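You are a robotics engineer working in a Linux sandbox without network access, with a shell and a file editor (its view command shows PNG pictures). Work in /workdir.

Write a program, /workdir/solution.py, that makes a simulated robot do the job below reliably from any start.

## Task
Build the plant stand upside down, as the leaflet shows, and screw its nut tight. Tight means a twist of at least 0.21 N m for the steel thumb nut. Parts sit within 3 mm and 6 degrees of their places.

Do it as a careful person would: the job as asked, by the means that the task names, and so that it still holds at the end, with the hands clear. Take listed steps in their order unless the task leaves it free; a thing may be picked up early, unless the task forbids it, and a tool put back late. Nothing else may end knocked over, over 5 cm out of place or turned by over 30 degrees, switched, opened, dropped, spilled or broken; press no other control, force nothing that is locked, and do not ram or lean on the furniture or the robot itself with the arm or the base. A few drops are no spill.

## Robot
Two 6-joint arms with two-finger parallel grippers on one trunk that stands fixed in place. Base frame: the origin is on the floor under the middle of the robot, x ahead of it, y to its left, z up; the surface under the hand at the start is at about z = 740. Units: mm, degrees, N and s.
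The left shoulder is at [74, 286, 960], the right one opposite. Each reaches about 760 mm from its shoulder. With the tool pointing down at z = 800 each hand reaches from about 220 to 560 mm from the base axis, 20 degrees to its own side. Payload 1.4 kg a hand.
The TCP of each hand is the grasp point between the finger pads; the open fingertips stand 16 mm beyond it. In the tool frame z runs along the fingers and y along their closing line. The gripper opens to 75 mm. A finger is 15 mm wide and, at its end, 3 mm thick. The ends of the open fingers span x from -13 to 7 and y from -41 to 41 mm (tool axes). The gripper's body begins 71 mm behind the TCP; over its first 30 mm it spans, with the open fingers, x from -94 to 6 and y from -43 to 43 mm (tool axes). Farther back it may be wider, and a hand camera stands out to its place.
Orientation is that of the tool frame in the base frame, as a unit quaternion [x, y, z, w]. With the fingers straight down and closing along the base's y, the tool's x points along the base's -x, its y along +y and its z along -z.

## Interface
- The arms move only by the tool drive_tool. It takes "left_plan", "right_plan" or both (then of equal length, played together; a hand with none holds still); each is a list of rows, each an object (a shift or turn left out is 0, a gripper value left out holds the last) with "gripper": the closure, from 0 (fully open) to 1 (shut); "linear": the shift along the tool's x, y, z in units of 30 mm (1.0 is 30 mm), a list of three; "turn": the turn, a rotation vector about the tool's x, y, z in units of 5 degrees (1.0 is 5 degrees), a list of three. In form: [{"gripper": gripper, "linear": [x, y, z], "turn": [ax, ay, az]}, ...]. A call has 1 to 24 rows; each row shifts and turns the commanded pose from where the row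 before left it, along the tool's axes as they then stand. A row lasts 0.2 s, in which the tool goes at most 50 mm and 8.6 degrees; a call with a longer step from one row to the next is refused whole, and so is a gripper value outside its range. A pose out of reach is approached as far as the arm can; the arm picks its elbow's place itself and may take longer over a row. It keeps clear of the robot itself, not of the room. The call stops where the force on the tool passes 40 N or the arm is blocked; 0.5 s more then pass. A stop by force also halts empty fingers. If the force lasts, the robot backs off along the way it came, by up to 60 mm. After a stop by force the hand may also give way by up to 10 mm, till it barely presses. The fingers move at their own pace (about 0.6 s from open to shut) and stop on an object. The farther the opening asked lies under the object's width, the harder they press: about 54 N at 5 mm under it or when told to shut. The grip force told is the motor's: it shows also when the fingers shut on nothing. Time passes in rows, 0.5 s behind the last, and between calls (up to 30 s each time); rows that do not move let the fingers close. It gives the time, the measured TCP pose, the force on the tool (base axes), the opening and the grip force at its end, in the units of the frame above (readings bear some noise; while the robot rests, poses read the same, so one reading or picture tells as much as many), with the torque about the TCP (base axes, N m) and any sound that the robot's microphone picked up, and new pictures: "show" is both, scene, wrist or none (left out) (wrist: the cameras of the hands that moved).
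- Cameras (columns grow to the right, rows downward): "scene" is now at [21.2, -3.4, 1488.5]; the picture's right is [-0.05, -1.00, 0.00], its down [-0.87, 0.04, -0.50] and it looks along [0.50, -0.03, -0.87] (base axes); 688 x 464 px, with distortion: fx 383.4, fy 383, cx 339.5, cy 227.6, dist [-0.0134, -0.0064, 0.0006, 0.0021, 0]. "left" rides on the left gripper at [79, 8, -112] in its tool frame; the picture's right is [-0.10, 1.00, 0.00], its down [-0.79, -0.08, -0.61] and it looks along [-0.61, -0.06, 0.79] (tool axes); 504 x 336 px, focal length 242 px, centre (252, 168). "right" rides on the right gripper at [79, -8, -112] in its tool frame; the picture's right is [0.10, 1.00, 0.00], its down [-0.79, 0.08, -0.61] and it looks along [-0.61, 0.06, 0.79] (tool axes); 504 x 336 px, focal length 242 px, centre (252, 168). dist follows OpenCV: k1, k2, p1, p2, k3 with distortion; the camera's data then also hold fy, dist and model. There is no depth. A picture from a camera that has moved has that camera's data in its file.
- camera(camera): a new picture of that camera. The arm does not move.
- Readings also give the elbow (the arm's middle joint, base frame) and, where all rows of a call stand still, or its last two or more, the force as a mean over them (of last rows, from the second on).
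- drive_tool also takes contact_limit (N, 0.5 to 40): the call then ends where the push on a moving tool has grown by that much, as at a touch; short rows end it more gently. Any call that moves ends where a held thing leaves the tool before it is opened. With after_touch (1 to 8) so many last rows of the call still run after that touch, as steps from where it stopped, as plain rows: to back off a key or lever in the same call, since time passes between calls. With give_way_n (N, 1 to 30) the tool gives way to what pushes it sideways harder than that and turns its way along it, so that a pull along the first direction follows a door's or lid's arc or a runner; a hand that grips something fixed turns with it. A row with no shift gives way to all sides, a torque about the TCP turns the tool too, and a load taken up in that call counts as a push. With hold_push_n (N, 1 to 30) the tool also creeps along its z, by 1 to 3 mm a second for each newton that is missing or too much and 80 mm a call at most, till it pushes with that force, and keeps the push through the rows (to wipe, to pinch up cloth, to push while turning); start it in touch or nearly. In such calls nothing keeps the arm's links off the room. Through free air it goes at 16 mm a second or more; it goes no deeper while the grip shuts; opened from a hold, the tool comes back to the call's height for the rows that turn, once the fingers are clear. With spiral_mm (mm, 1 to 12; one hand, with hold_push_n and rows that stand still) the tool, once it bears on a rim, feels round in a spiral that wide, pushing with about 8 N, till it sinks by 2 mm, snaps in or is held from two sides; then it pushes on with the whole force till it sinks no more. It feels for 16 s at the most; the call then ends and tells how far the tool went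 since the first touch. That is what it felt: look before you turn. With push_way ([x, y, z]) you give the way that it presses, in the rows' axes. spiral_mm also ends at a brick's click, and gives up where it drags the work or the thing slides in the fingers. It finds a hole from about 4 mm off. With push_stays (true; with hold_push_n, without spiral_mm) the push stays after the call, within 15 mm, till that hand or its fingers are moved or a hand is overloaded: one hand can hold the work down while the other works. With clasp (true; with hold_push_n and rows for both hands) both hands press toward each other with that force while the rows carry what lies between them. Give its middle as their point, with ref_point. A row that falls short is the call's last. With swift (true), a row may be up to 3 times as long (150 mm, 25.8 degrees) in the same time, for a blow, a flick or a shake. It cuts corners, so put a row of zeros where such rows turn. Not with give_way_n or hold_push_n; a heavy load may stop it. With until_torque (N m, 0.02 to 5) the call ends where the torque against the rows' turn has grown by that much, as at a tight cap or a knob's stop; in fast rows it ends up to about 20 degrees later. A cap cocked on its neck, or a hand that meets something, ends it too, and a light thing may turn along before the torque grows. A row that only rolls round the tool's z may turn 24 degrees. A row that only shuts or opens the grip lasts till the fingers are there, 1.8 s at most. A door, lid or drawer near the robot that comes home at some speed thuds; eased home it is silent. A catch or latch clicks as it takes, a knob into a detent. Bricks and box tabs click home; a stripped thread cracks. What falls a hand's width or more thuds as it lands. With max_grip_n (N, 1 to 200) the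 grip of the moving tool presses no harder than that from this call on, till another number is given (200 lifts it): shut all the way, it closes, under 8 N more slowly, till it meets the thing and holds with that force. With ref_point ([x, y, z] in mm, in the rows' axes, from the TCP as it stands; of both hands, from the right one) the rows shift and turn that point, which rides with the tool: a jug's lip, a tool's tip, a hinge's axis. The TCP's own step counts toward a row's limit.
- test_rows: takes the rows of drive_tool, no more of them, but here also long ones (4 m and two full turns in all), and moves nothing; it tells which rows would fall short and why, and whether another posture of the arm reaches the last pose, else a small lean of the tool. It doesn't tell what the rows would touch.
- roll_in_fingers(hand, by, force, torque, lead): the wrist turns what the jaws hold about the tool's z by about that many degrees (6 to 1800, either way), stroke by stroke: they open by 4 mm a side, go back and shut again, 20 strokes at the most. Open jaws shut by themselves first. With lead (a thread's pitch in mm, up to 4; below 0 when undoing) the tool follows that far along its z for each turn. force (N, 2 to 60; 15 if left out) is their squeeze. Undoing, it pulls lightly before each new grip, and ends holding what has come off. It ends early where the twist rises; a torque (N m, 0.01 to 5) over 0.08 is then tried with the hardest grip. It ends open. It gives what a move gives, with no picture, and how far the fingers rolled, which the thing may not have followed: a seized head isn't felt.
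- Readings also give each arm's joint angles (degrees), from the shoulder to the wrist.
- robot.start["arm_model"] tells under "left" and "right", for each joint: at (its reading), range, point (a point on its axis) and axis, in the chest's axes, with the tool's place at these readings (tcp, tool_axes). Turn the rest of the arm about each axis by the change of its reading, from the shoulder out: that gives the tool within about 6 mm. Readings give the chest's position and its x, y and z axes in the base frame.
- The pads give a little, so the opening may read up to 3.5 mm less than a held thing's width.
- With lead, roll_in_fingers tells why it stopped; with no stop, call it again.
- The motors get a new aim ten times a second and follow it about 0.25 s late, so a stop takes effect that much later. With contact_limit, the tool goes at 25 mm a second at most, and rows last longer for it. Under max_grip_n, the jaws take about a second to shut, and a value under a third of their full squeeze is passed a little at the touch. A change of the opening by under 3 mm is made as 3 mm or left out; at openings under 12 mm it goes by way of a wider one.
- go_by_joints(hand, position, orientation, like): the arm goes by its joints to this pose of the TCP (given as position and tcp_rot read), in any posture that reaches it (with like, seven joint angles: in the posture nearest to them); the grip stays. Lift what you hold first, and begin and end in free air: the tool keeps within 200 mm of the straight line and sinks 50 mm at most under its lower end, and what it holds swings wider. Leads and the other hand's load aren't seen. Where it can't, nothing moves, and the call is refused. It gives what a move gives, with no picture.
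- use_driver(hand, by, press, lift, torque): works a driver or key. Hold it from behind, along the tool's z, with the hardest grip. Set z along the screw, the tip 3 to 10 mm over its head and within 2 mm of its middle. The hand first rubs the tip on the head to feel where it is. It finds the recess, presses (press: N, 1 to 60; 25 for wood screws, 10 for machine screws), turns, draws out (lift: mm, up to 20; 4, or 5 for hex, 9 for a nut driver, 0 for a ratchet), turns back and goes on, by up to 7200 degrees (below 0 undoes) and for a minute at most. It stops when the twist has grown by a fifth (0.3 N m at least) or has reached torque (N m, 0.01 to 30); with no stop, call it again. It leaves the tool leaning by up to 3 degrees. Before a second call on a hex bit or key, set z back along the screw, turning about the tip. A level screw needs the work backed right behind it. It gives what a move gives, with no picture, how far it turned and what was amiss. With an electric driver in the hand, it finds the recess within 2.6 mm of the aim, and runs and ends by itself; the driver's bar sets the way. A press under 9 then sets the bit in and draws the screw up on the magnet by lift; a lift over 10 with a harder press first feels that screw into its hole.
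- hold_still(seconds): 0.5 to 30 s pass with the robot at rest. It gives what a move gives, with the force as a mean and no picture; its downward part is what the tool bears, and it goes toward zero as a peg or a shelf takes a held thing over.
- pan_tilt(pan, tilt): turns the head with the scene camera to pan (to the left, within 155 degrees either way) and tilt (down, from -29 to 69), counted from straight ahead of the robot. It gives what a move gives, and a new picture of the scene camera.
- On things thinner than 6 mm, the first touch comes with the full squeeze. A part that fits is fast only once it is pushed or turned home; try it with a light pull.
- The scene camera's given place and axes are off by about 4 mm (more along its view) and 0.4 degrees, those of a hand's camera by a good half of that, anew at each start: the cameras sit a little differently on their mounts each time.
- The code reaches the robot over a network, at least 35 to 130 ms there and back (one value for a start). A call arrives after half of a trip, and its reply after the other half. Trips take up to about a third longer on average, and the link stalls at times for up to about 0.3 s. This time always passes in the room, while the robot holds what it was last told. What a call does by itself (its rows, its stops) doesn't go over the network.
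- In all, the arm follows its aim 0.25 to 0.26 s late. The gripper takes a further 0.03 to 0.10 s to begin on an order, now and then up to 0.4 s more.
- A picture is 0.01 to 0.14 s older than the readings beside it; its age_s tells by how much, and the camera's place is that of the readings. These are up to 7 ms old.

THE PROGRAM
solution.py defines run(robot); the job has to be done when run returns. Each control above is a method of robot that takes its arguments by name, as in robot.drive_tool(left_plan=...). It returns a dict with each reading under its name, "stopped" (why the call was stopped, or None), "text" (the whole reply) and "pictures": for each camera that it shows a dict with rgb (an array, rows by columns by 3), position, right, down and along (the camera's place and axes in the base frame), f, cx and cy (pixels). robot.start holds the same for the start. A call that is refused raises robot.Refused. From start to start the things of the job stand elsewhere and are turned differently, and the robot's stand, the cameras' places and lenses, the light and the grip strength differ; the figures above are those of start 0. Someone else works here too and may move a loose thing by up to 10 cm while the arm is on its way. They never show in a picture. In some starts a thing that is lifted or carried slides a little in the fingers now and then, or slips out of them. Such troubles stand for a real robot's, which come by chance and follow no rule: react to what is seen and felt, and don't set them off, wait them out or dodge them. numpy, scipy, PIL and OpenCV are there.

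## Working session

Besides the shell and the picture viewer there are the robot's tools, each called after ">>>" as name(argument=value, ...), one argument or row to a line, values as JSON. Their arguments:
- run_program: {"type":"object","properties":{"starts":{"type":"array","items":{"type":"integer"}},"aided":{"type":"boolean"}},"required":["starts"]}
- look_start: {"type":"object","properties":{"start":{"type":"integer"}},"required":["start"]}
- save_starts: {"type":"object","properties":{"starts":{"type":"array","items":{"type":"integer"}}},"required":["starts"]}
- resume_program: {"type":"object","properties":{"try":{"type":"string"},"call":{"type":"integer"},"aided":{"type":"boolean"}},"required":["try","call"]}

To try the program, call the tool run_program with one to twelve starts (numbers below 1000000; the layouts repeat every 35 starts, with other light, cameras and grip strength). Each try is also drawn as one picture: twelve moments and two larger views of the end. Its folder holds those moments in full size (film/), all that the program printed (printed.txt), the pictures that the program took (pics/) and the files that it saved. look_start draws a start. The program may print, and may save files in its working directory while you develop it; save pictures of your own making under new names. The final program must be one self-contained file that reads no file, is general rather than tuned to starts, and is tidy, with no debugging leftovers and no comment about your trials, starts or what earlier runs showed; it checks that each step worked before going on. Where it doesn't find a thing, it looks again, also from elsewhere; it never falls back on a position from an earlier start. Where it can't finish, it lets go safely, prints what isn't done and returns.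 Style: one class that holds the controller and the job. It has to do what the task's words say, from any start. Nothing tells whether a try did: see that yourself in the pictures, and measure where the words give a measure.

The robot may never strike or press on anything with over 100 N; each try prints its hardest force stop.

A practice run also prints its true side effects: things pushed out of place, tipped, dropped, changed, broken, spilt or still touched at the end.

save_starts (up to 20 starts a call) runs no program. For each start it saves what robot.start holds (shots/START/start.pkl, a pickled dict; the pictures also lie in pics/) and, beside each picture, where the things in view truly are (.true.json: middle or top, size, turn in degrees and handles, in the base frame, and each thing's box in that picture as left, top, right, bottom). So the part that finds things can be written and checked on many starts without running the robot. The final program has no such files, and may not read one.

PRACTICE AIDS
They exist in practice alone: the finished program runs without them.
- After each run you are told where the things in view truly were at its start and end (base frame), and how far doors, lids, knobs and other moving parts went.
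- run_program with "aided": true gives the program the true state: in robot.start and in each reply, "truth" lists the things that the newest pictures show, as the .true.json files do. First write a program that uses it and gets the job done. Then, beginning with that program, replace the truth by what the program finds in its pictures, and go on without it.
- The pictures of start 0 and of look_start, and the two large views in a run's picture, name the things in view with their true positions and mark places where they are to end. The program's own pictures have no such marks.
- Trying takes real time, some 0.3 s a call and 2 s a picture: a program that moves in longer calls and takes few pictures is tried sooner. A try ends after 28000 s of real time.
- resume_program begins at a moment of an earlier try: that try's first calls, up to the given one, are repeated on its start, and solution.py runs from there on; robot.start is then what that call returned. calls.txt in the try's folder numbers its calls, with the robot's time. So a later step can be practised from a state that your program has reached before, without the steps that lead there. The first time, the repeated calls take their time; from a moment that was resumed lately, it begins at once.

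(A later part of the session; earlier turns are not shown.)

```bash
cd /workdir; wc -l p/*.py; cat mk.sh; ls runs | tail -15
```

```text
   209 p/10_geometry.py
   203 p/20_shapes.py
    67 p/25_hand.py
   160 p/30_vision.py
   121 p/35_colour.py
    81 p/37_grasps.py
   185 p/40_state.py
   284 p/50_seeing.py
   257 p/60_moving.py
   201 p/70_planning.py
   469 p/80_job.py
    99 p/85_nut.py
     3 p/90_run.py
  2339 total
#!/bin/bash
# mk.sh [resume.pkl|-] [stop tag|-] [extra file]: development build of solution.py
cd /workdir; r=${1:--}; t=${2:--}
(cat p/[1-8]*.py; echo; [ $r = - ] && echo "RESUME=None" || echo "RESUME='/workdir/$r'"; echo "STOP='$t'"; cat dev.py $3) > solution.py
python -m pyflakes solution.py 2>/dev/null; python -c "import ast;ast.parse(open('solution.py').read())"
[ $r = - ] || python -c "import pickle;print('call',pickle.load(open('$r','rb'))[0])"
032_start90
032_start92
032_start98
033_start101
033_start102
033_start109
033_start75
033_start79
033_start80
033_start81
033_start82
033_start83
033_start84
033_start85
033_start92
```

```bash
cd /workdir; cat p/50_seeing.py
```

```text
    # ------------------------------------------------------------ seeing

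    def snap(self, camera):
        return self.note(camera, self.robot.camera(camera=camera)['pictures'][camera])

    def note(self, camera, picture):
        """Takes over the readings that come with a picture."""
        if camera in SIDE:
            self.joints[camera] = joints_for(camera, camera_reading(picture) @ inv(MOUNT[camera]))
        else:
            self.head = camera_reading(picture)
        return {**picture, 'camera': camera}

    def robot_faces(self, camera):
        """The triangles of the robot that can stand in a camera's way."""
        faces = [] if camera in SIDE else [faces_of(TRUNK[:1])]
        for hand in SIDE:
            opening = self.opening(hand) - 2.5 * bool(self.held(hand))
            faces.append(apply(self.pose(hand), fingers_mesh(opening, FINGER_BULK)['faces']))
            faces.append(faces_of(moved_solids(self.pose(hand), [PALM]) if hand == camera else self.arm_solids(hand)))
        return np.concatenate(faces)

    def screen(self, picture, leave_out):
        """The triangles of everything but some things, in a camera's axes."""
        if 'robot' not in picture:
            picture['robot'] = apply(inv(self.eye(picture['camera'])), self.robot_faces(picture['camera']))
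        view = inv(self.eye(picture['camera']))
        faces = np.concatenate([picture['robot']] + [apply(view @ self.pose(other), MESH[kind_of(other)]['faces'])
                                                     for other in self.local if other not in [*leave_out, 'board']])
        return faces[faces[..., 2].min(1) > 5]

    def fit(self, picture, name, leeway=0):
        """Fits a thing's outline near where it is expected."""
        slopes = self.relative_slopes(name, self.eye_slopes(picture['camera']))
        return fit_outline(picture, MESH[kind_of(name)], inv(self.eye(picture['camera'])) @ self.pose(name),
                           slopes @ (self.covariance + leeway) @ slopes.T, self.screen(picture, [name]), self.rng,
                           6 if name == 'board' else 2.5)

    def mishap(self, name):
        """How far a part may have slid or been pushed without notice."""
        parent = self.parent[name]
        if parent in SIDE:
            return self.leeway(name, (3, 0.3, 3.5), (0.8, 7, 0.8), self.pose(parent))
        if parent == 'board':
            return self.leeway(name, (5, 5, 0.2), (0.3, 0.3, 5))
        if name in self.fitted:
            return self.leeway(name, (0.2, 0.2, 4), (0.6, 0.6, 1)) + self.leeway('top', (3, 3, 0), (0, 0, 3))
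        return self.leeway(name, (1.5, 1.5, 4), (1.5, 1.5, 2))

    def slides(self, name):
        """Other poses on its parent that a held part, or one let go over its seat, may have slid to."""
        local = self.local[name]
        if self.parent[name] in SIDE:
            downward = unit(-self.pose(self.parent[name])[2, :3] * [1, 0, 1])
            return [shift(*mm * downward) @ shift(z=8) @ ry(angle) @ shift(z=-8) @ local
                    for mm, angle in zip(*grid([0, 6, 12, 18, 24], [0, -12, 12]))]
        if name in self.unsettled:
            above = (inv(self.unsettled[name]) @ local)[2, 3]
            heights = np.arange(0, above + 6, 5)
            if name not in LEGS:
                return list(local @ shift(z=heights - above))
            return [self.unsettled[name] @ shift(z=z) @ ry(sag) for z in heights for sag in (0, 6, 12) if 2.5 * sag <= z]
        return []

    def slid(self, picture, name, expected):
        """Tries the ways in which a part may have slid. If one fits clearly better, the part is taken to sit so."""
        before, support = self.local[name], expected['support'] if expected and expected['length'] > 12 else 0
        best = (evidence(expected) + 4, before)
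        for local in self.slides(name) if support < 0.8 else []:
            self.local[name] = local
            fit = self.fit(picture, name, self.mishap(name))
            if evidence(fit) > best[0] and fit['support'] - 6 / fit['length'] > max(0.52, support + 0.06):
                best = (evidence(fit), inv(self.pose(self.parent[name])) @ self.eye(picture['camera']) @ fit['pose'])
        self.local[name] = best[1]
        if best[1] is not before:
            self.covariance += self.mishap(name)
        return best[1] is not before

    def measure(self, picture, name):
        """Takes in what a picture shows of a thing, or notes that it is not where it should show."""
        fit = self.fit(picture, name)
        if self.slid(picture, name, fit):
            fit = self.fit(picture, name)
        if fit is None or fit['length'] < 12:
            return
        if name in PARTS and fit['length'] > 40 and (fit['support'] < 0.55 or fit['surprise'] > 25):
            wider = self.fit(picture, name, self.mishap(name))
            if wider and wider['support'] > max(0.52, fit['support'] + (0.1 if fit['surprise'] < 25 else -0.02)):
                self.covariance += self.mishap(name)
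                fit = wider
        if fit['support'] > 0.42 and fit['surprise'] < 40:
            self.fuse(self.relative_slopes(name, self.eye_slopes(picture['camera'])), fit['information'], fit['vector'])
            self.seen.add(name)
            self.missed.discard(name)
        elif fit['length'] > 30:
            self.missed.add(name)

    def measure_fingers(self, picture):
        """The open fingers show how the hand's camera sits on its mount."""
        hand = picture['camera']
        mount = MOUNT[hand] @ motion(self.error(hand, 'mount'))
        slopes = np.zeros((6, len(self.errors)))
        slopes[:, self.slot[hand, 'mount']] = -adjoint(mount)
        fit = fit_outline(picture, fingers_mesh(self.opening(hand), FINGER), inv(mount),
                          slopes @ self.covariance @ slopes.T, apply(inv(mount), faces_of([PALM])), self.rng)
        if fit and fit['support'] > 0.55:
            self.fuse(slopes, fit['information'] / 6, fit['vector'] / 6)
            self.finger_looks[hand] += 1

    def orient(self, picture):
        """Finds roughly where a hand's camera points while that is too unsure to fit things one by one."""
        camera = picture['camera']
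        slopes = self.relative_slopes('board', self.eye_slopes(camera))
        covariance = slopes @ self.covariance @ slopes.T
        if np.degrees(np.sqrt(np.trace(covariance[3:, 3:]))) < 1.0:
            return True
        view = inv(self.eye(camera))
        robot = apply(view, self.robot_faces(camera))
        fit = fit_outline(halved(picture), self.whole('board'), view @ self.pose('board'), covariance,
                          robot[robot[..., 2].min(1) > 5], self.rng, 3)
        if fit is None or fit['length'] < 80 or fit['support'] < 0.45:
            return False
        self.fuse(slopes, fit['information'] / 40, fit['vector'] / 40)
        return True

    def take_in(self, picture, leave_out=()):
        """Measures everything that a picture shows: first what is fixed, then the rest by size."""
        camera = picture['camera']
        self.seen = set()
        if camera in SIDE:
            if self.finger_looks[camera] < 3 and self.opening(camera) > 70 and not self.held(camera):
                self.measure_fingers(picture)
            if not self.orient(picture):
                return picture
        for name in ['board', *HOLDERS, *PARTS]:
            if name in self.local and name not in leave_out:
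                self.measure(picture, name)
        return picture

    def look(self, camera, leave_out=()):
        return self.take_in(self.snap(camera), leave_out)

    def find_board(self, picture):
        """Finds the green board in a picture of the scene camera, by sliding its shape over a top view."""
        cell = 8
        x, y = np.meshgrid(np.arange(-500, 1100, cell), np.arange(-1100, 1100, cell), indexing='ij')
        points = apply(inv(self.eye('scene')), np.stack([x, y, np.full(x.shape, BOARD_HEIGHT)], -1))
        pixels = project(picture, points)
        shown = in_picture(picture, pixels) & (points[..., 2] > 100)
        red = sample(colour_features(picture['rgb'])[..., 0], pixels * shown[..., None])
        green = np.float32(ramp(red - np.median(red[shown]), -0.05, -0.15) - 0.3) * shown
        u, v = np.meshgrid(*[np.arange(-60, 61) * cell] * 2, indexing='ij')
        best = (0, None)
        for yaw in np.arange(-90, 90, 1.5):
            beyond = (np.abs(apply(rz(-yaw), np.stack([u, v, 0 * u], -1))[..., :2]) - [160, 400]).max(-1)
            score = cv2.matchTemplate(green, np.float32((beyond < 0) * 2.0 - (beyond < 35)), cv2.TM_CCORR)
            i, j = np.unravel_index(score.argmax(), score.shape)
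            if score[i, j] > best[0]:
                best = (score[i, j], shift(x[i + 60, j + 60], y[i + 60, j + 60], BOARD_HEIGHT) @ rz(yaw))
        if best[0] < 500:
            return False
        self.put('board', None, best[1], spread((8, 12, 1.5), (0.1, 0.1, 1.2)))
        self.seen = set()
        self.measure(picture, 'board')
        for name, local in HOLDERS.items():
            self.put(name, 'board', local, spread((2, 2, 0.2), (0.1, 0.1, 0.4)))
        for leg in LEGS:
            self.put(leg, 'rack', IN_RACK[leg], spread((0.8, 0.4, 0.5), (0.4, 0.8, 0.5)))
        return 'board' in self.seen

    def balance(self, picture):
        """The board's colour in a picture, against which the other colours are judged."""
        x, y = grid(np.arange(-150, 151, 12), np.arange(-390, 391, 12))
        points = apply(inv(self.eye(picture['camera'])) @ self.pose('board'), np.c_[x, y, 0 * x])
        points = points[(points[:, 2] > 20) & in_picture(picture, project(picture, points))]
        points = points[~hidden(points, self.screen(picture, []))]
        if len(points) > 40 or picture['camera'] not in self.board_colour:
            colours = sample(colour_features(picture['rgb']), project(picture, points))
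            greenest = colours[np.argsort(colours[:, 0])[:len(colours) * 2 // 3]]
            self.board_colour[picture['camera']] = np.median(greenest, 0) if len(greenest) else np.zeros(3)
        return self.board_colour[picture['camera']]

    def candidates(self, picture, name):
        """Resting poses on the board whose silhouettes cover patches of a part's colour, with how well they do."""
        kind, camera = kind_of(name), picture['camera']
        eye = inv(self.pose('board')) @ self.eye(camera)
        others = [other for other in self.local if other not in [*self.riders(name), 'board', *self.missed]]
        solids = self.solids(others) + [solid for hand in SIDE if hand != camera for solid in self.arm_solids(hand)]
        for hand in SIDE:
            solids += moved_solids(self.pose(hand), [PALM, *finger_solids(self.opening(hand))])
        free = 1 - cv2.dilate(cover(picture, moved_solids(inv(self.eye(camera)), solids)), np.ones((3, 3)))
        scale = picture['f'] / (1.15 * eye[2, 3])
        tint = np.float32(tint_map(kind, picture, self.balance(picture), scale) * free)
        picture, tint, free = padded(picture, 80), np.pad(tint, 80), np.pad(free, 80)
        size = scale * {'top': 170, 'cleat': 50, 'pillar': 45, 'leg': 30, 'plate': 55, 'nut': 26}[kind]
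        patches = cv2.GaussianBlur(tint, (0, 0), size / 4)
        rows, columns = np.nonzero((patches == cv2.dilate(patches, np.ones((int(size), int(size))))) & (patches > 0.25))

        def ground(pixel, height):
            direction = eye[:3, :3] @ ray(picture, pixel)
            return eye[:3, 3] + direction * (height - eye[2, 3]) / min(direction[2], -0.01)

        spots = [np.array([u, v], float) for _, u, v in sorted(zip(-patches[rows, columns], columns, rows))]
        places = np.array([ground(spot, MIDDLE[kind][2]) for spot in spots]).reshape(-1, 3)
        on_table = (distance(places, BACKDROP) > 0) & (np.abs(places[:, :2]) < [320, 680]).all(1)
        spots = np.array(spots)[on_table][:12 if kind == 'nut' else 5]
        found = []
        for spot in spots:
            for rest, period in RESTS[kind]:
                middle = apply(rest, MIDDLE[kind])
                tries = []
                for yaw in np.arange(0, max(period, 1), 12):
                    local = shift(*ground(spot, middle[2])[:2]) @ rz(yaw) @ shift(*-middle[:2]) @ rest
                    mask = cover(picture, moved_solids(inv(eye) @ local, SOLIDS[kind]))
                    score, offset = overlap(mask, tint, free, int(size * 0.7) + 2)
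                    tries.append((score, shift(*(ground(spot + offset, middle[2]) - ground(spot, middle[2]))[:2]) @ local))
                found += sorted(tries, key=lambda item: -item[0])[:2]
        found = [item for item in found if item[0] > 0.2 and distance(apply(item[1], SKIN[kind]), BACKDROP).min() > -20]
        found = [(score, way) for score, flat in sorted(found, key=lambda item: -item[0])[:6]
                 for way in supported(kind, flat, eye[:3, 3])]
        found = [item for item in found if item[0] > found[0][0] - 0.25]
        if self.parent.get(name) == 'board':
            mask = cover(picture, moved_solids(inv(eye) @ self.local[name], SOLIDS[kind]))
            found.append((max(overlap(mask, tint, free, 6)[0], 0.1), (self.local[name], 2, 1.5)))
        return found

    def spun(self, picture, mesh, spins, local, screen):
        """A part with a round silhouette, turned about its own axis so that its pins or slots lie on edges."""
        view = inv(self.eye(picture['camera'])) @ self.pose('board')

        def score(spin):
            line = outline(picture, mesh, view @ local @ rz(spin), screen)
            if not len(line['weight']):
                return 0
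            offsets, strengths, _ = edges_near(picture, line, 2, 2)
            return line['weight'] @ ((sharpness(strengths) * np.exp(-offsets ** 2 / 2)).max(1) - 0.35)

        return local @ rz(max(spins, key=score))

    def find(self, picture, name, earlier=None):
        """Searches a whole picture for a loose part. If it shows, the part's place starts anew from there.

        If the part was found in an earlier picture, the pose has to suit both.
        """
        kind = kind_of(name)
        riders = self.riders(name)
        picture['view'] = inv(self.eye(picture['camera'])) @ self.pose('board')
        picture['screen'] = self.screen(picture, [*riders, *self.missed])
        mesh = self.whole(name)
        period = 360 if set(riders[1:]) & set(LEGS) else SPIN.get(kind, 0)
        expected = apply(self.local[name], MIDDLE[kind]) if self.parent.get(name) == 'board' else np.full(3, np.inf)

        def refit(shown, local, covariance):
            fit = fit_outline(shown, mesh, shown['view'] @ local, covariance, shown['screen'], self.rng)
            if fit is None or fit['length'] < 12:
                return 0, local, covariance
            narrowed = inv(inv(covariance) + fit['information']) + spread(0.5, 0.5)
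            return fit['support'] - 2 / fit['length'], inv(shown['view']) @ fit['pose'], narrowed

        best = (0, None, None)
        for region, (local, height, lean) in self.candidates(picture, name):
            height, lean = (6, max(lean, 5)) if earlier else (height, lean)
            covariance = turned(inv(level(local)) @ local, spread((7 if kind == 'cleat' else 4, 4, height), (lean, lean, 7)))
            support, local, narrowed = refit(picture, local, covariance)
            if support and period:
                local = self.spun(picture, mesh, np.arange(0, period, 4), local, picture['screen'])
                covariance = covariance + spread(0, (0, 0, 4))
                support, local, narrowed = refit(picture, local, covariance)
            if support > 0.35 and earlier:
                before, local, covariance = refit(earlier, local, 2 * narrowed)
                support, local, _ = refit(picture, local, covariance)
                support = (2 * min(support, before) + max(support, before)) / 3
            if support > 0.35:
                score = region + 1.5 * support - 0.3 * (tilt(local) > 50 and kind in ('cleat', 'plate', 'nut'))
                middle = apply(local, MIDDLE[kind])
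                score += 0.25 * (np.linalg.norm(middle - expected) < 25)
                score -= 0.2 * sum(np.linalg.norm(middle - place) < 25 for place in self.false_leads)
                best = max(best, (score, local, turned(inv(local), covariance)), key=lambda item: item[0])
        if best[0] < 1.05:
            return False
        self.put(name, 'board', *best[1:])
        for other in riders:
            self.measure(picture, other)
        return name in self.seen
```

```bash
cd /workdir; cat p/80_job.py
```

```text
    # ------------------------------------------------------------ finding the parts

    def loose(self):
        return [name for name in PARTS if name not in self.fitted and self.parent.get(name, 'board') == 'board']

    def survey(self):
        """Looks over the table with the scene camera, and searches for the parts that are not where expected."""
        for hand in SIDE:
            self.park(hand)
        picture = self.look('scene')
        for name in self.loose():
            if name not in self.local or name in self.missed:
                self.find(picture, name)

    def begin(self):
        """Finds the board and the parts, and learns how far the arms' readings are off."""
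        picture = self.note('scene', self.reply['pictures']['scene'])
        for pan in (0, -45, 45, None):
            if self.find_board(picture):
                break
            if pan is None:
                raise RuntimeError('the board is not found')
            picture = self.note('scene', self.robot.pan_tilt(pan=pan, tilt=58)['pictures']['scene'])
        self.find(picture, 'top')
        for hand in SIDE:
            self.park(hand)
        x, y, _ = apply(self.pose('board'), (0, 70, 0))
        reply = self.robot.pan_tilt(pan=float(np.degrees(np.arctan2(y, x))), tilt=60)
        self.covariance[self.slot['scene', 'mount'], self.slot['scene', 'mount']] += spread(1, 0.15)
        picture = self.take_in(self.note('scene', reply['pictures']['scene']), ['top'])
        for name in self.loose():
            self.find(picture, name)
        for hand in SIDE:
            self.calibrate(hand)
        for name in self.loose():
            if name not in self.local or name in self.missed:
                self.locate(name)

    def calibrate(self, hand):
        """Looks at the board from three sides, so that the filter learns an arm's errors."""
        targets = apply(self.pose('board'), [(20, 170 * SIDE[hand], 20)])
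        ahead = (targets[0] - shoulder(hand)[:3, 3]) * [1, 1, 0]
        for aside, height, reach in ((0, 60, 400), (-60, 45, 350), (60, 45, 350)):
            wanted = apply(rz(aside), unit(ahead)) * np.cos(np.radians(height)) - UP * np.sin(np.radians(height))
            if self.go_and_see(hand, targets, [reach, reach + 50], [height - 10, height, height + 10],
                               lambda sights: 6 * np.linalg.norm(sights - wanted, axis=1)):
                self.look(hand)
        if self.doubt(hand) > 10:
            raise RuntimeError(f'the {hand} camera does not make out the board')
        self.park(hand)

    def close_look(self, point, reach, cost, leave_out=()):
        """A picture of a point from about this far, by the nearest free hand that can take one. Else None."""
        for hand in sorted(self.free_hands(), key=lambda hand: np.linalg.norm(point - shoulder(hand)[:3, 3])):
            if not self.held(OTHER[hand]):
                self.park(OTHER[hand])
            if self.opening(hand) < 60:
                self.grip(hand, FULL_OPENING)
            if self.go_and_see(hand, point[None], [reach, reach + 40, reach + 90], range(20, 71, 10),
                               lambda sights: cost(sights) + self.rng.uniform(0, 0.3, len(sights))):
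                return self.look(hand, leave_out)
        return None

    def middle(self, name):
        return apply(self.pose(name), MIDDLE[kind_of(name)])

    def lies_flat(self, name):
        """Whether a part stands upright or upside down on the board, away from its edges."""
        local = self.local[name]
        inside = (np.abs(apply(local, MIDDLE[kind_of(name)])[:2]) < [140, 380]).all()
        return inside and abs(wrap(tilt(local), 180)) < 3 and abs(apply(local, SKIN[kind_of(name)])[:, 2].min()) < 2

    def examine(self, name):
        """Finds a part anew from close by, where it is expected: from two sides unless it lies flat."""
        reach = 300 if name == 'top' else 210
        if self.parent[name] == 'rack':
            self.close_look(self.middle(name), reach, lambda sights: 2 * sights[:, 2])
            return name in self.seen
        first = self.close_look(self.middle(name), reach, lambda sights: 2 * sights[:, 2], self.riders(name))
        if first is None or not self.find(first, name):
            return False
        if self.lies_flat(name):
            return True
        sight = unit(self.middle(name) - self.eye(first['camera'])[:3, 3])
        second = self.close_look(self.middle(name), reach, lambda sights: 6 * np.abs(sights @ sight - 0.6), self.riders(name))
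        return second is None or self.find(second, name, first)

    def locate(self, name):
        """Makes sure from close by how a part lies. If it is not there, searches the whole table for it.

        False if it is not found; then it is not reckoned with any more.
        """
        self.false_leads = []
        for spot in [None] * 3 + [(0, 380), (-60, 130), (60, -100), (0, -400), (-120, 500), (130, 500), (60, 100), None]:
            if name in self.local and (name not in self.missed or self.parent[name] == 'rack'):
                if self.examine(name):
                    return True
                self.attach(name, 'board')
                self.missed.add(name)
                self.false_leads.append(apply(self.local[name], MIDDLE[kind_of(name)]))
            if spot is None:
                self.survey()
            else:
                picture = self.close_look(apply(self.pose('board'), (*spot, 0)), 360, lambda sights: 2 * sights[:, 2])
                if picture:
                    self.find(picture, name)
        if name != 'top':
            for known in (self.parent, self.local):
                known.pop(name, None)
            self.missed.discard(name)
        return False

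    def require(self, name):
        """Locates a part, and those near it that are not where they were."""
        if not self.locate(name):
            raise RuntimeError(f'the {name} is not found')
        for other in self.loose():
            if other in self.missed and np.linalg.norm(self.middle(other) - self.middle(name)) < 220:
                self.locate(other)

    # ------------------------------------------------------------ taking and letting go

    def take(self, name, hand, grasp, width):
        """Grips a part. False if it is not where it was, or the fingers do not close on it."""
        kind = kind_of(name)
        self.make_room(hand, [backed_off(self.pose(name) @ grasp, mm) for mm in (0, 45)])
        if abs(self.opening(hand) - opening_for(kind, width)) > 4:
            self.grip(hand, opening_for(kind, width))
        if not self.reach(hand, backed_off(self.pose(name) @ grasp, 45)):
            self.failed[hand].append(self.pose(name) @ grasp)
            return False
        if self.parent[name] == 'board':
            self.loosen(name, (2.5, 2.5, 0), (0, 0, 2.5))
        self.look(hand)
        if name in self.missed:
            return False
        reached = self.line(hand, backed_off(self.pose(name) @ grasp, 14))
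        self.look(hand)
        reached = reached and self.line(hand, self.pose(name) @ grasp, mm=5)
        if reached:
            self.settle(hand, self.pose(name) @ grasp, 1.3)
        else:
            self.failed[hand].append(self.pose(name) @ grasp)
        if not reached or abs(self.grip(hand, 0) - width + 1) > 3:
            self.let_go(hand, width)
            self.missed.add(name)
            return False
        tool = self.pose(hand)
        self.attach(name, hand)
        self.loosen(name, (0.6, 2, 0.6), (1.5, 0.7, 1.5), tool)
        self.constrain(hand, name, grasp, (20, 0.3, 20), (3 if kind in ROUND else 0.5, 20, 3 if kind in ROUND else 0.5))
        self.width[hand] = self.opening(hand)
        return True

    def holding(self, hand):
        """Whether the fingers are still on what they took; None if they took nothing. A lost part counts as missed."""
        name = self.held(hand)
        if name and (abs(self.opening(hand) - self.width[hand]) > 2.5 or 'left the tool' in str(self.reply['stopped'])):
            self.attach(name, 'board')
            self.missed.add(name)
        return name and bool(self.held(hand))

    def let_go(self, hand, width):
        """Takes the strain out of an arm, opens its fingers and draws them back."""
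        self.drive(hand, [self.joints[hand]], free=False)
        self.grip(hand, min(width + 14, FULL_OPENING))
        self.line(hand, backed_off(self.goal(hand), 45))

    def measure_held(self, hand, *cameras):
        """Measures a held part anew, since it may have slid in the fingers."""
        self.loosen(self.held(hand), (0.7, 0.15, 0.7), (0.3, 1.0, 0.3), self.pose(hand))
        for camera in cameras:
            self.look(camera)

    def jolt(self):
        """Allows for the stand and its loose-fitting parts having been nudged."""
        self.loosen('top', (1, 1, 0), (0, 0, 0.8))
        for name in self.fitted:
            self.loosen(name, (0.15, 0.15, 0), (0.1, 0.1, 0.5))

    def fetch(self, name, choice):
        """Takes a part in a chosen way, if it is not held yet, and lifts it. False if it is not held then."""
        _, hand, grasp, width, _ = choice
        if self.held(hand) != name and self.take(name, hand, grasp, width):
            self.line(hand, shift(z=50) @ self.goal(hand), mm=8)
            if self.holding(hand):
                self.measure_held(hand, hand)
                self.mark(f'{name}_held')
        return self.held(hand) == name

    def set_down(self, hand, target):
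        """Lowers what a hand holds onto the board, and lets it go."""
        name = self.held(hand)
        down = between(self.goal(hand), shift(z=-1) @ target @ inv(self.local[name]), 3, 4)
        self.follow(hand, np.r_[down, [down[-1]] * 3], free=False,
                    push=np.r_[np.zeros(len(down)), 0.3, 0.6, 0.9] * self.load(hand)[0])
        if self.holding(hand):
            self.put(name, 'board', inv(self.pose('board')) @ target, spread((3, 3, 0.3), (0.25, 0.25, 3)))
        self.let_go(hand, max(self.width[hand], 20))
        self.look(hand)

    def move_part(self, name, target):
        """Sets a part down at a target."""
        choice = self.choose(name, way_down(target))
        if choice and self.fetch(name, choice):
            hand = choice[1]
            if self.reach(hand, shift(z=40) @ target @ inv(self.local[name])) and self.holding(hand):
                self.measure_held(hand, hand)
                self.line(hand, shift(z=12) @ target @ inv(self.local[name]))
                self.set_down(hand, target)

    def put_down(self, hand):
        """Gets rid of what a hand holds, from as low as can be."""
        name = self.held(hand)
        target = self.choose_touchdown(name)
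        if target is not None:
            self.move_part(name, target)
        if self.held(hand):
            self.attach(name, 'board')
            self.let_go(hand, self.width[hand])
        self.missed.add(name)

    def move_stand(self, target):
        """Carries the stand by its rod, low over the board."""
        way = self.stand_way(target)
        choice = None if way is None else self.choose('top', way[None, ::max(len(way) // 4, 1)])
        if not choice:
            return
        _, hand, grasp, width, _ = choice
        self.make_room(hand, way[::2] @ grasp)
        if not self.take('top', hand, grasp, width):
            return
        grasp = inv(self.local['top'])
        self.follow(hand, [self.goal(hand)] * 3, free=False, push=np.array([0.7, 0.4, 0.1]) * self.load(hand)[0])
        self.line(hand, way[0] @ grasp)
        if self.holding(hand) and self.follow(hand, np.r_[way, way[-1:]] @ grasp):
            self.line(hand, way[-1] @ grasp)
        if self.holding(hand):
            self.set_down(hand, self.pose('board') @ level(inv(self.pose('board')) @ self.pose('top')))
        else:
            self.let_go(hand, 20)

    # ------------------------------------------------------------ fitting

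    def stand_lost(self):
        """Whether the stand was not where it should show."""
        return 'top' not in self.local or 'top' in self.missed and not self.seen & set(self.fitted)

    def offset(self, name, seat):
        """Where a part is, seen from its seat."""
        return (inv(self.pose(SEATS[kind_of(name)][0]) @ seat) @ self.pose(name))[:3, 3]

    def height(self, name, seat):
        return self.offset(name, seat)[2]

    def tool_over(self, name, seat, height, aside=(0, 0)):
        """The tool pose at which a held part is at a height over its seat."""
        return self.pose(SEATS[kind_of(name)][0]) @ seat @ shift(*aside, height) @ inv(self.local[name])

    def watch(self, name, seat, height):
        """Gives a second camera that sees how a held part meets the stand: if it can be, the other hand's from the side."""
        hand = self.parent[name]
        spot = self.pose(SEATS[kind_of(name)][0]) @ seat @ shift(z=height)
        targets = apply(spot, WATCHED[kind_of(name)])
        own = unit((targets.mean(0) - self.eye(hand)[:3, 3]) * [1, 1, 0])
        seated = self.tool_over(name, seat, 0)
        needed = self.arm_room(hand, [self.tool_over(name, seat, height), seated, backed_off(seated, 45)])
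        if self.opening(OTHER[hand]) < 70:
            self.grip(OTHER[hand], FULL_OPENING)
        past_fingers = 0.65 * (name == 'nut')
        if self.go_and_see(OTHER[hand], targets, [180, 210, 240, 280, 330], [5, 15, 25, 35, 45], lambda sights:
                           3 * (np.abs(sights @ own) - past_fingers) ** 2 + 3 * np.abs(sights[:, 2] + 0.35), needed):
            return OTHER[hand]
        self.park(OTHER[hand])
        return 'scene'

    def enter(self, name, seat, gate, watcher):
        """Leads a held part past the height at which it meets its hole or pins. False if it stays on the rim.

        Each dab that ends on the rim rules out the spots around it, and shows how far the arm drifts on its way
        down. The part is then rubbed round the spot where the hole is likeliest, and the next dab goes there.
        """
        hand = self.parent[name]
        spots = np.stack(grid(*[np.arange(-4, 4.1, 0.4)] * 2), -1)
        apart = np.linalg.norm(spots[:, None] - spots, axis=2)
        outward = (0.5 * (name in LEGS), 0)
        odds = np.exp(-np.linalg.norm(spots - outward, axis=1) / 0.6)
        drifts = [np.zeros(2)]
        for dab in range(6):
            if dab % 2 == 0:
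                if not self.line(hand, self.tool_over(name, seat, gate + 6, outward), mm=6):
                    return False
                self.measure_held(hand, hand, watcher)
            if not self.choose_seat(name, seat):
                return False
            aside = spots[np.argmax(np.exp(-apart ** 2 / 2) @ odds)] - np.mean(drifts, 0)
            heights = gate + np.array([5, 4, 2, 0, -2, -4, -4.5, -5])
            way = np.r_[between(self.goal(hand), self.tool_over(name, seat, heights[0], aside), 5, 2),
                        [self.tool_over(name, seat, z, aside) for z in heights[1:]]]
            arrived = self.follow(hand, way, free=False, push=np.r_[np.zeros(len(way) - 3), 0.5, 1, 1.5])
            rim = self.offset(name, seat)
            if not arrived or rim[2] > gate + 4 or np.linalg.norm(rim[:2]) > 6:
                return False
            drifts.append(rim[:2] - aside)
            odds *= 1 - 0.9 * np.exp(-(np.linalg.norm(spots - rim[:2], axis=1) / 1.3) ** 4)
            if rim[2] > gate - 3:
                middle = spots[np.argmax(np.exp(-apart ** 2 / 2) @ odds)] - np.mean(drifts, 0)
                circle = middle + 3.2 * apply(rz(np.arange(0, 360, 45)), (1, 0, 0))[:, 0, :2]
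                self.follow(hand, [self.tool_over(name, seat, rim[2] - 3, at) for at in [*circle, middle, middle]],
                            free=False, push=np.r_[np.ones(8), 2.5, 2.5])
            if self.height(name, seat) < gate - 3:
                return bool(self.holding(hand))
            self.jolt()
        return False

    def lower(self, name, seat, above):
        """Slides a held part down its rod, pins or slot till it stops, or to a height if that is above its seat.

        The hand pushes as hard as the part resists, and rocks it where it sticks.
        """
        hand = self.parent[name]
        push, step, stalls = 0.5, 8.0, 0
        for _ in range(30):
            before = self.height(name, seat)
            wanted = max(before - step, above or min(before, 0) - 1)
            heights = np.linspace(before, wanted, int(step / 5) + 3)[1:]
            rocking = rz(1.5 * stalls * np.sin(np.linspace(0, 2 * np.pi, len(heights))))
            self.follow(hand, [self.tool_over(name, seat @ rock, z) for rock, z in zip(rocking, heights)], free=False, push=push)
            now = self.height(name, seat)
            stalls = stalls + 1 if before - now < 0.7 else 0
            if not self.holding(hand) or stalls > (0 if now < 1.2 else 4) or above and now < above + 2:
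                return
            push = np.clip(push + 0.3 * (now - wanted) + bool(stalls), 2 if now < 4 else 0.5, 6)
            step = np.clip(1.5 * (before - now) + 3, 3 + 4 * bool(stalls), 24)

    def hover(self, name, seat):
        """Brings a held part over its seat, with room for it to slide in the fingers, and measures it there."""
        hand, depth = self.parent[name], SEATS[kind_of(name)][2]
        self.make_room(hand, [self.tool_over(name, seat, z) for z in (depth + 16, depth / 2, 0)])
        tools = np.array([self.tool_over(name, seat, depth + above) for above in (28, 22, 15)])
        if not self.reach(hand, tools[np.argmax(np.minimum(joint_room(self.joints_to(hand, tools)), 8))]):
            return False
        self.jolt()
        self.measure_held(hand, hand)
        return not self.stand_lost() and bool(self.choose_seat(name, seat))

    def fit_part(self, name, seat):
        """Leads a held part to a seat and lets it go there. If it does not go in, it is lifted clear again."""
        hand, gate, depth = self.parent[name], GATES[kind_of(name)], SEATS[kind_of(name)][2]
        if not self.hover(name, seat):
            return
        if gate < depth - 1:
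            self.line(hand, self.tool_over(name, seat, depth + 6))
            self.line(hand, self.tool_over(name, seat, gate + 20), mm=8)
        watcher = self.watch(name, seat, gate)
        self.measure_held(hand, watcher)
        self.mark(f'{name}_gate')
        entered = self.choose_seat(name, seat) and self.enter(name, seat, gate, watcher)
        if not self.bring_home(name, hand, seat, entered, [hand, watcher]) and watcher in SIDE:
            self.failed[watcher].append(self.pose(watcher))

    def bring_home(self, name, hand, seat, entered, cameras):
        """Slides a part that has entered as far down as its hand can, lets it go, and looks at it.

        False if it stays too high up for that; then it is lifted clear.
        """
        parent, _, depth = SEATS[kind_of(name)]
        place = entered and self.choose_seat(name, seat)
        if place:
            self.lower(name, seat, place[1])
        *aside, height = self.offset(name, seat)
        if height > LET_GO_BY[kind_of(name)] + 3 if self.held(hand) else np.hypot(*aside) > 5:
            self.line(hand, shift(z=depth + 20 - height) @ self.pose(hand), mm=6)
            return False
        self.attach(name, parent)
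        self.fitted.append(name)
        self.unsettled[name] = seat
        self.let_go(hand, self.width[hand])
        self.put(name, parent, seat @ shift(z=max(height, 0)), spread((0.4, 0.4, 2), (0.5, 0.7, 1.5)))
        self.jolt()
        for camera in cameras:
            self.look(camera)
        return True

    def check_seat(self, name, tolerance):
        """Sees whether a part that was let go on the stand is home. If it stands higher, slides it on down."""
        seat = self.unsettled[name]
        for _ in range(3):
            if name in self.missed or np.sqrt(self.covariance[self.slot[name], self.slot[name]][2, 2]) > 0.8:
                self.jolt()
                self.close_look(self.middle(name), 220, lambda sights: -3 * sights[:, 2])
        self.say(name, 'seated at', self.offset(name, seat), name in self.missed)
        if name in self.missed:
            self.attach(name, 'board')
            self.fitted.remove(name)
            del self.unsettled[name]
        elif self.height(name, seat) < tolerance:
            del self.unsettled[name]
        else:
            choice = self.choose(name, np.array([[self.pose(name), self.pose(self.parent[name]) @ seat]]))
            if choice and self.take(name, *choice[1:4]):
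                self.fitted.remove(name)
                del self.unsettled[name]
                self.bring_home(name, choice[1], seat, True, [choice[1]])

    def prepare(self, name):
        """Sets the stand or a part elsewhere if that makes the part easier to fit. True if it can be fetched now."""
        if self.parent.get(name) not in [*SIDE, 'rack'] or self.parent[name] == 'rack' and name in self.missed:
            self.require(name)
        cost, stand_target = self.plan(name)
        if cost > EASY[kind_of(name)] + 5:
            rest = self.choose_rest(name, min(cost - 2, 12))
            if rest is not None:
                self.move_part(name, rest)
                return False
        if stand_target is not None:
            self.require('top')
            self.move_stand(stand_target)
        elif self.parent[name] in SIDE:
            self.put_down(self.parent[name])
            return False
        return not self.stand_lost()

    def add(self, name):
        """Fetches a part and fits it, till it is seen to be home."""
        self.failed = {hand: [] for hand in SIDE}
        for attempt in range(14):
            if self.stand_lost():
                self.require('top')
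            if name not in self.fitted:
                if not self.choose_seat(name) and self.prepare(name):
                    choice = self.choose(name, self.ways_in(name))
                    if choice:
                        self.fetch(name, choice)
                place = self.choose_seat(name)
                if place and not self.stand_lost():
                    self.fit_part(name, place[0])
            if name in self.unsettled:
                self.check_seat(name, min(1.6 + 0.3 * attempt, 2.5))
            if name in self.fitted and name not in self.unsettled:
                self.mark(f'{name}_done')
                return
        raise RuntimeError(f'the {name} does not go into its place')

    def mark(self, tag):
        pass

    def build(self):
        """Does the job. Where it cannot, it frees its hands and tells what is left."""
        try:
            if 'board' not in self.local:
                self.begin()
                self.mark('begun')
            for name in PARTS[1:]:
                if name not in self.fitted:
                    self.add(name)
            self.tighten()
            self.mark('tight')
        except (RuntimeError, self.robot.Refused) as trouble:
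            left = [name for name in PARTS[1:] if name not in self.fitted or name in self.unsettled]
            print(f'Stopped: {trouble}. Not fitted: {", ".join(left) or "nothing"}. The nut is not tight.')
            self.say('STOPPED', trouble)
            for hand in SIDE:
                if self.held(hand):
                    self.put_down(hand)
        if 'board' in self.local:
            for hand in SIDE:
                self.park(hand)
```

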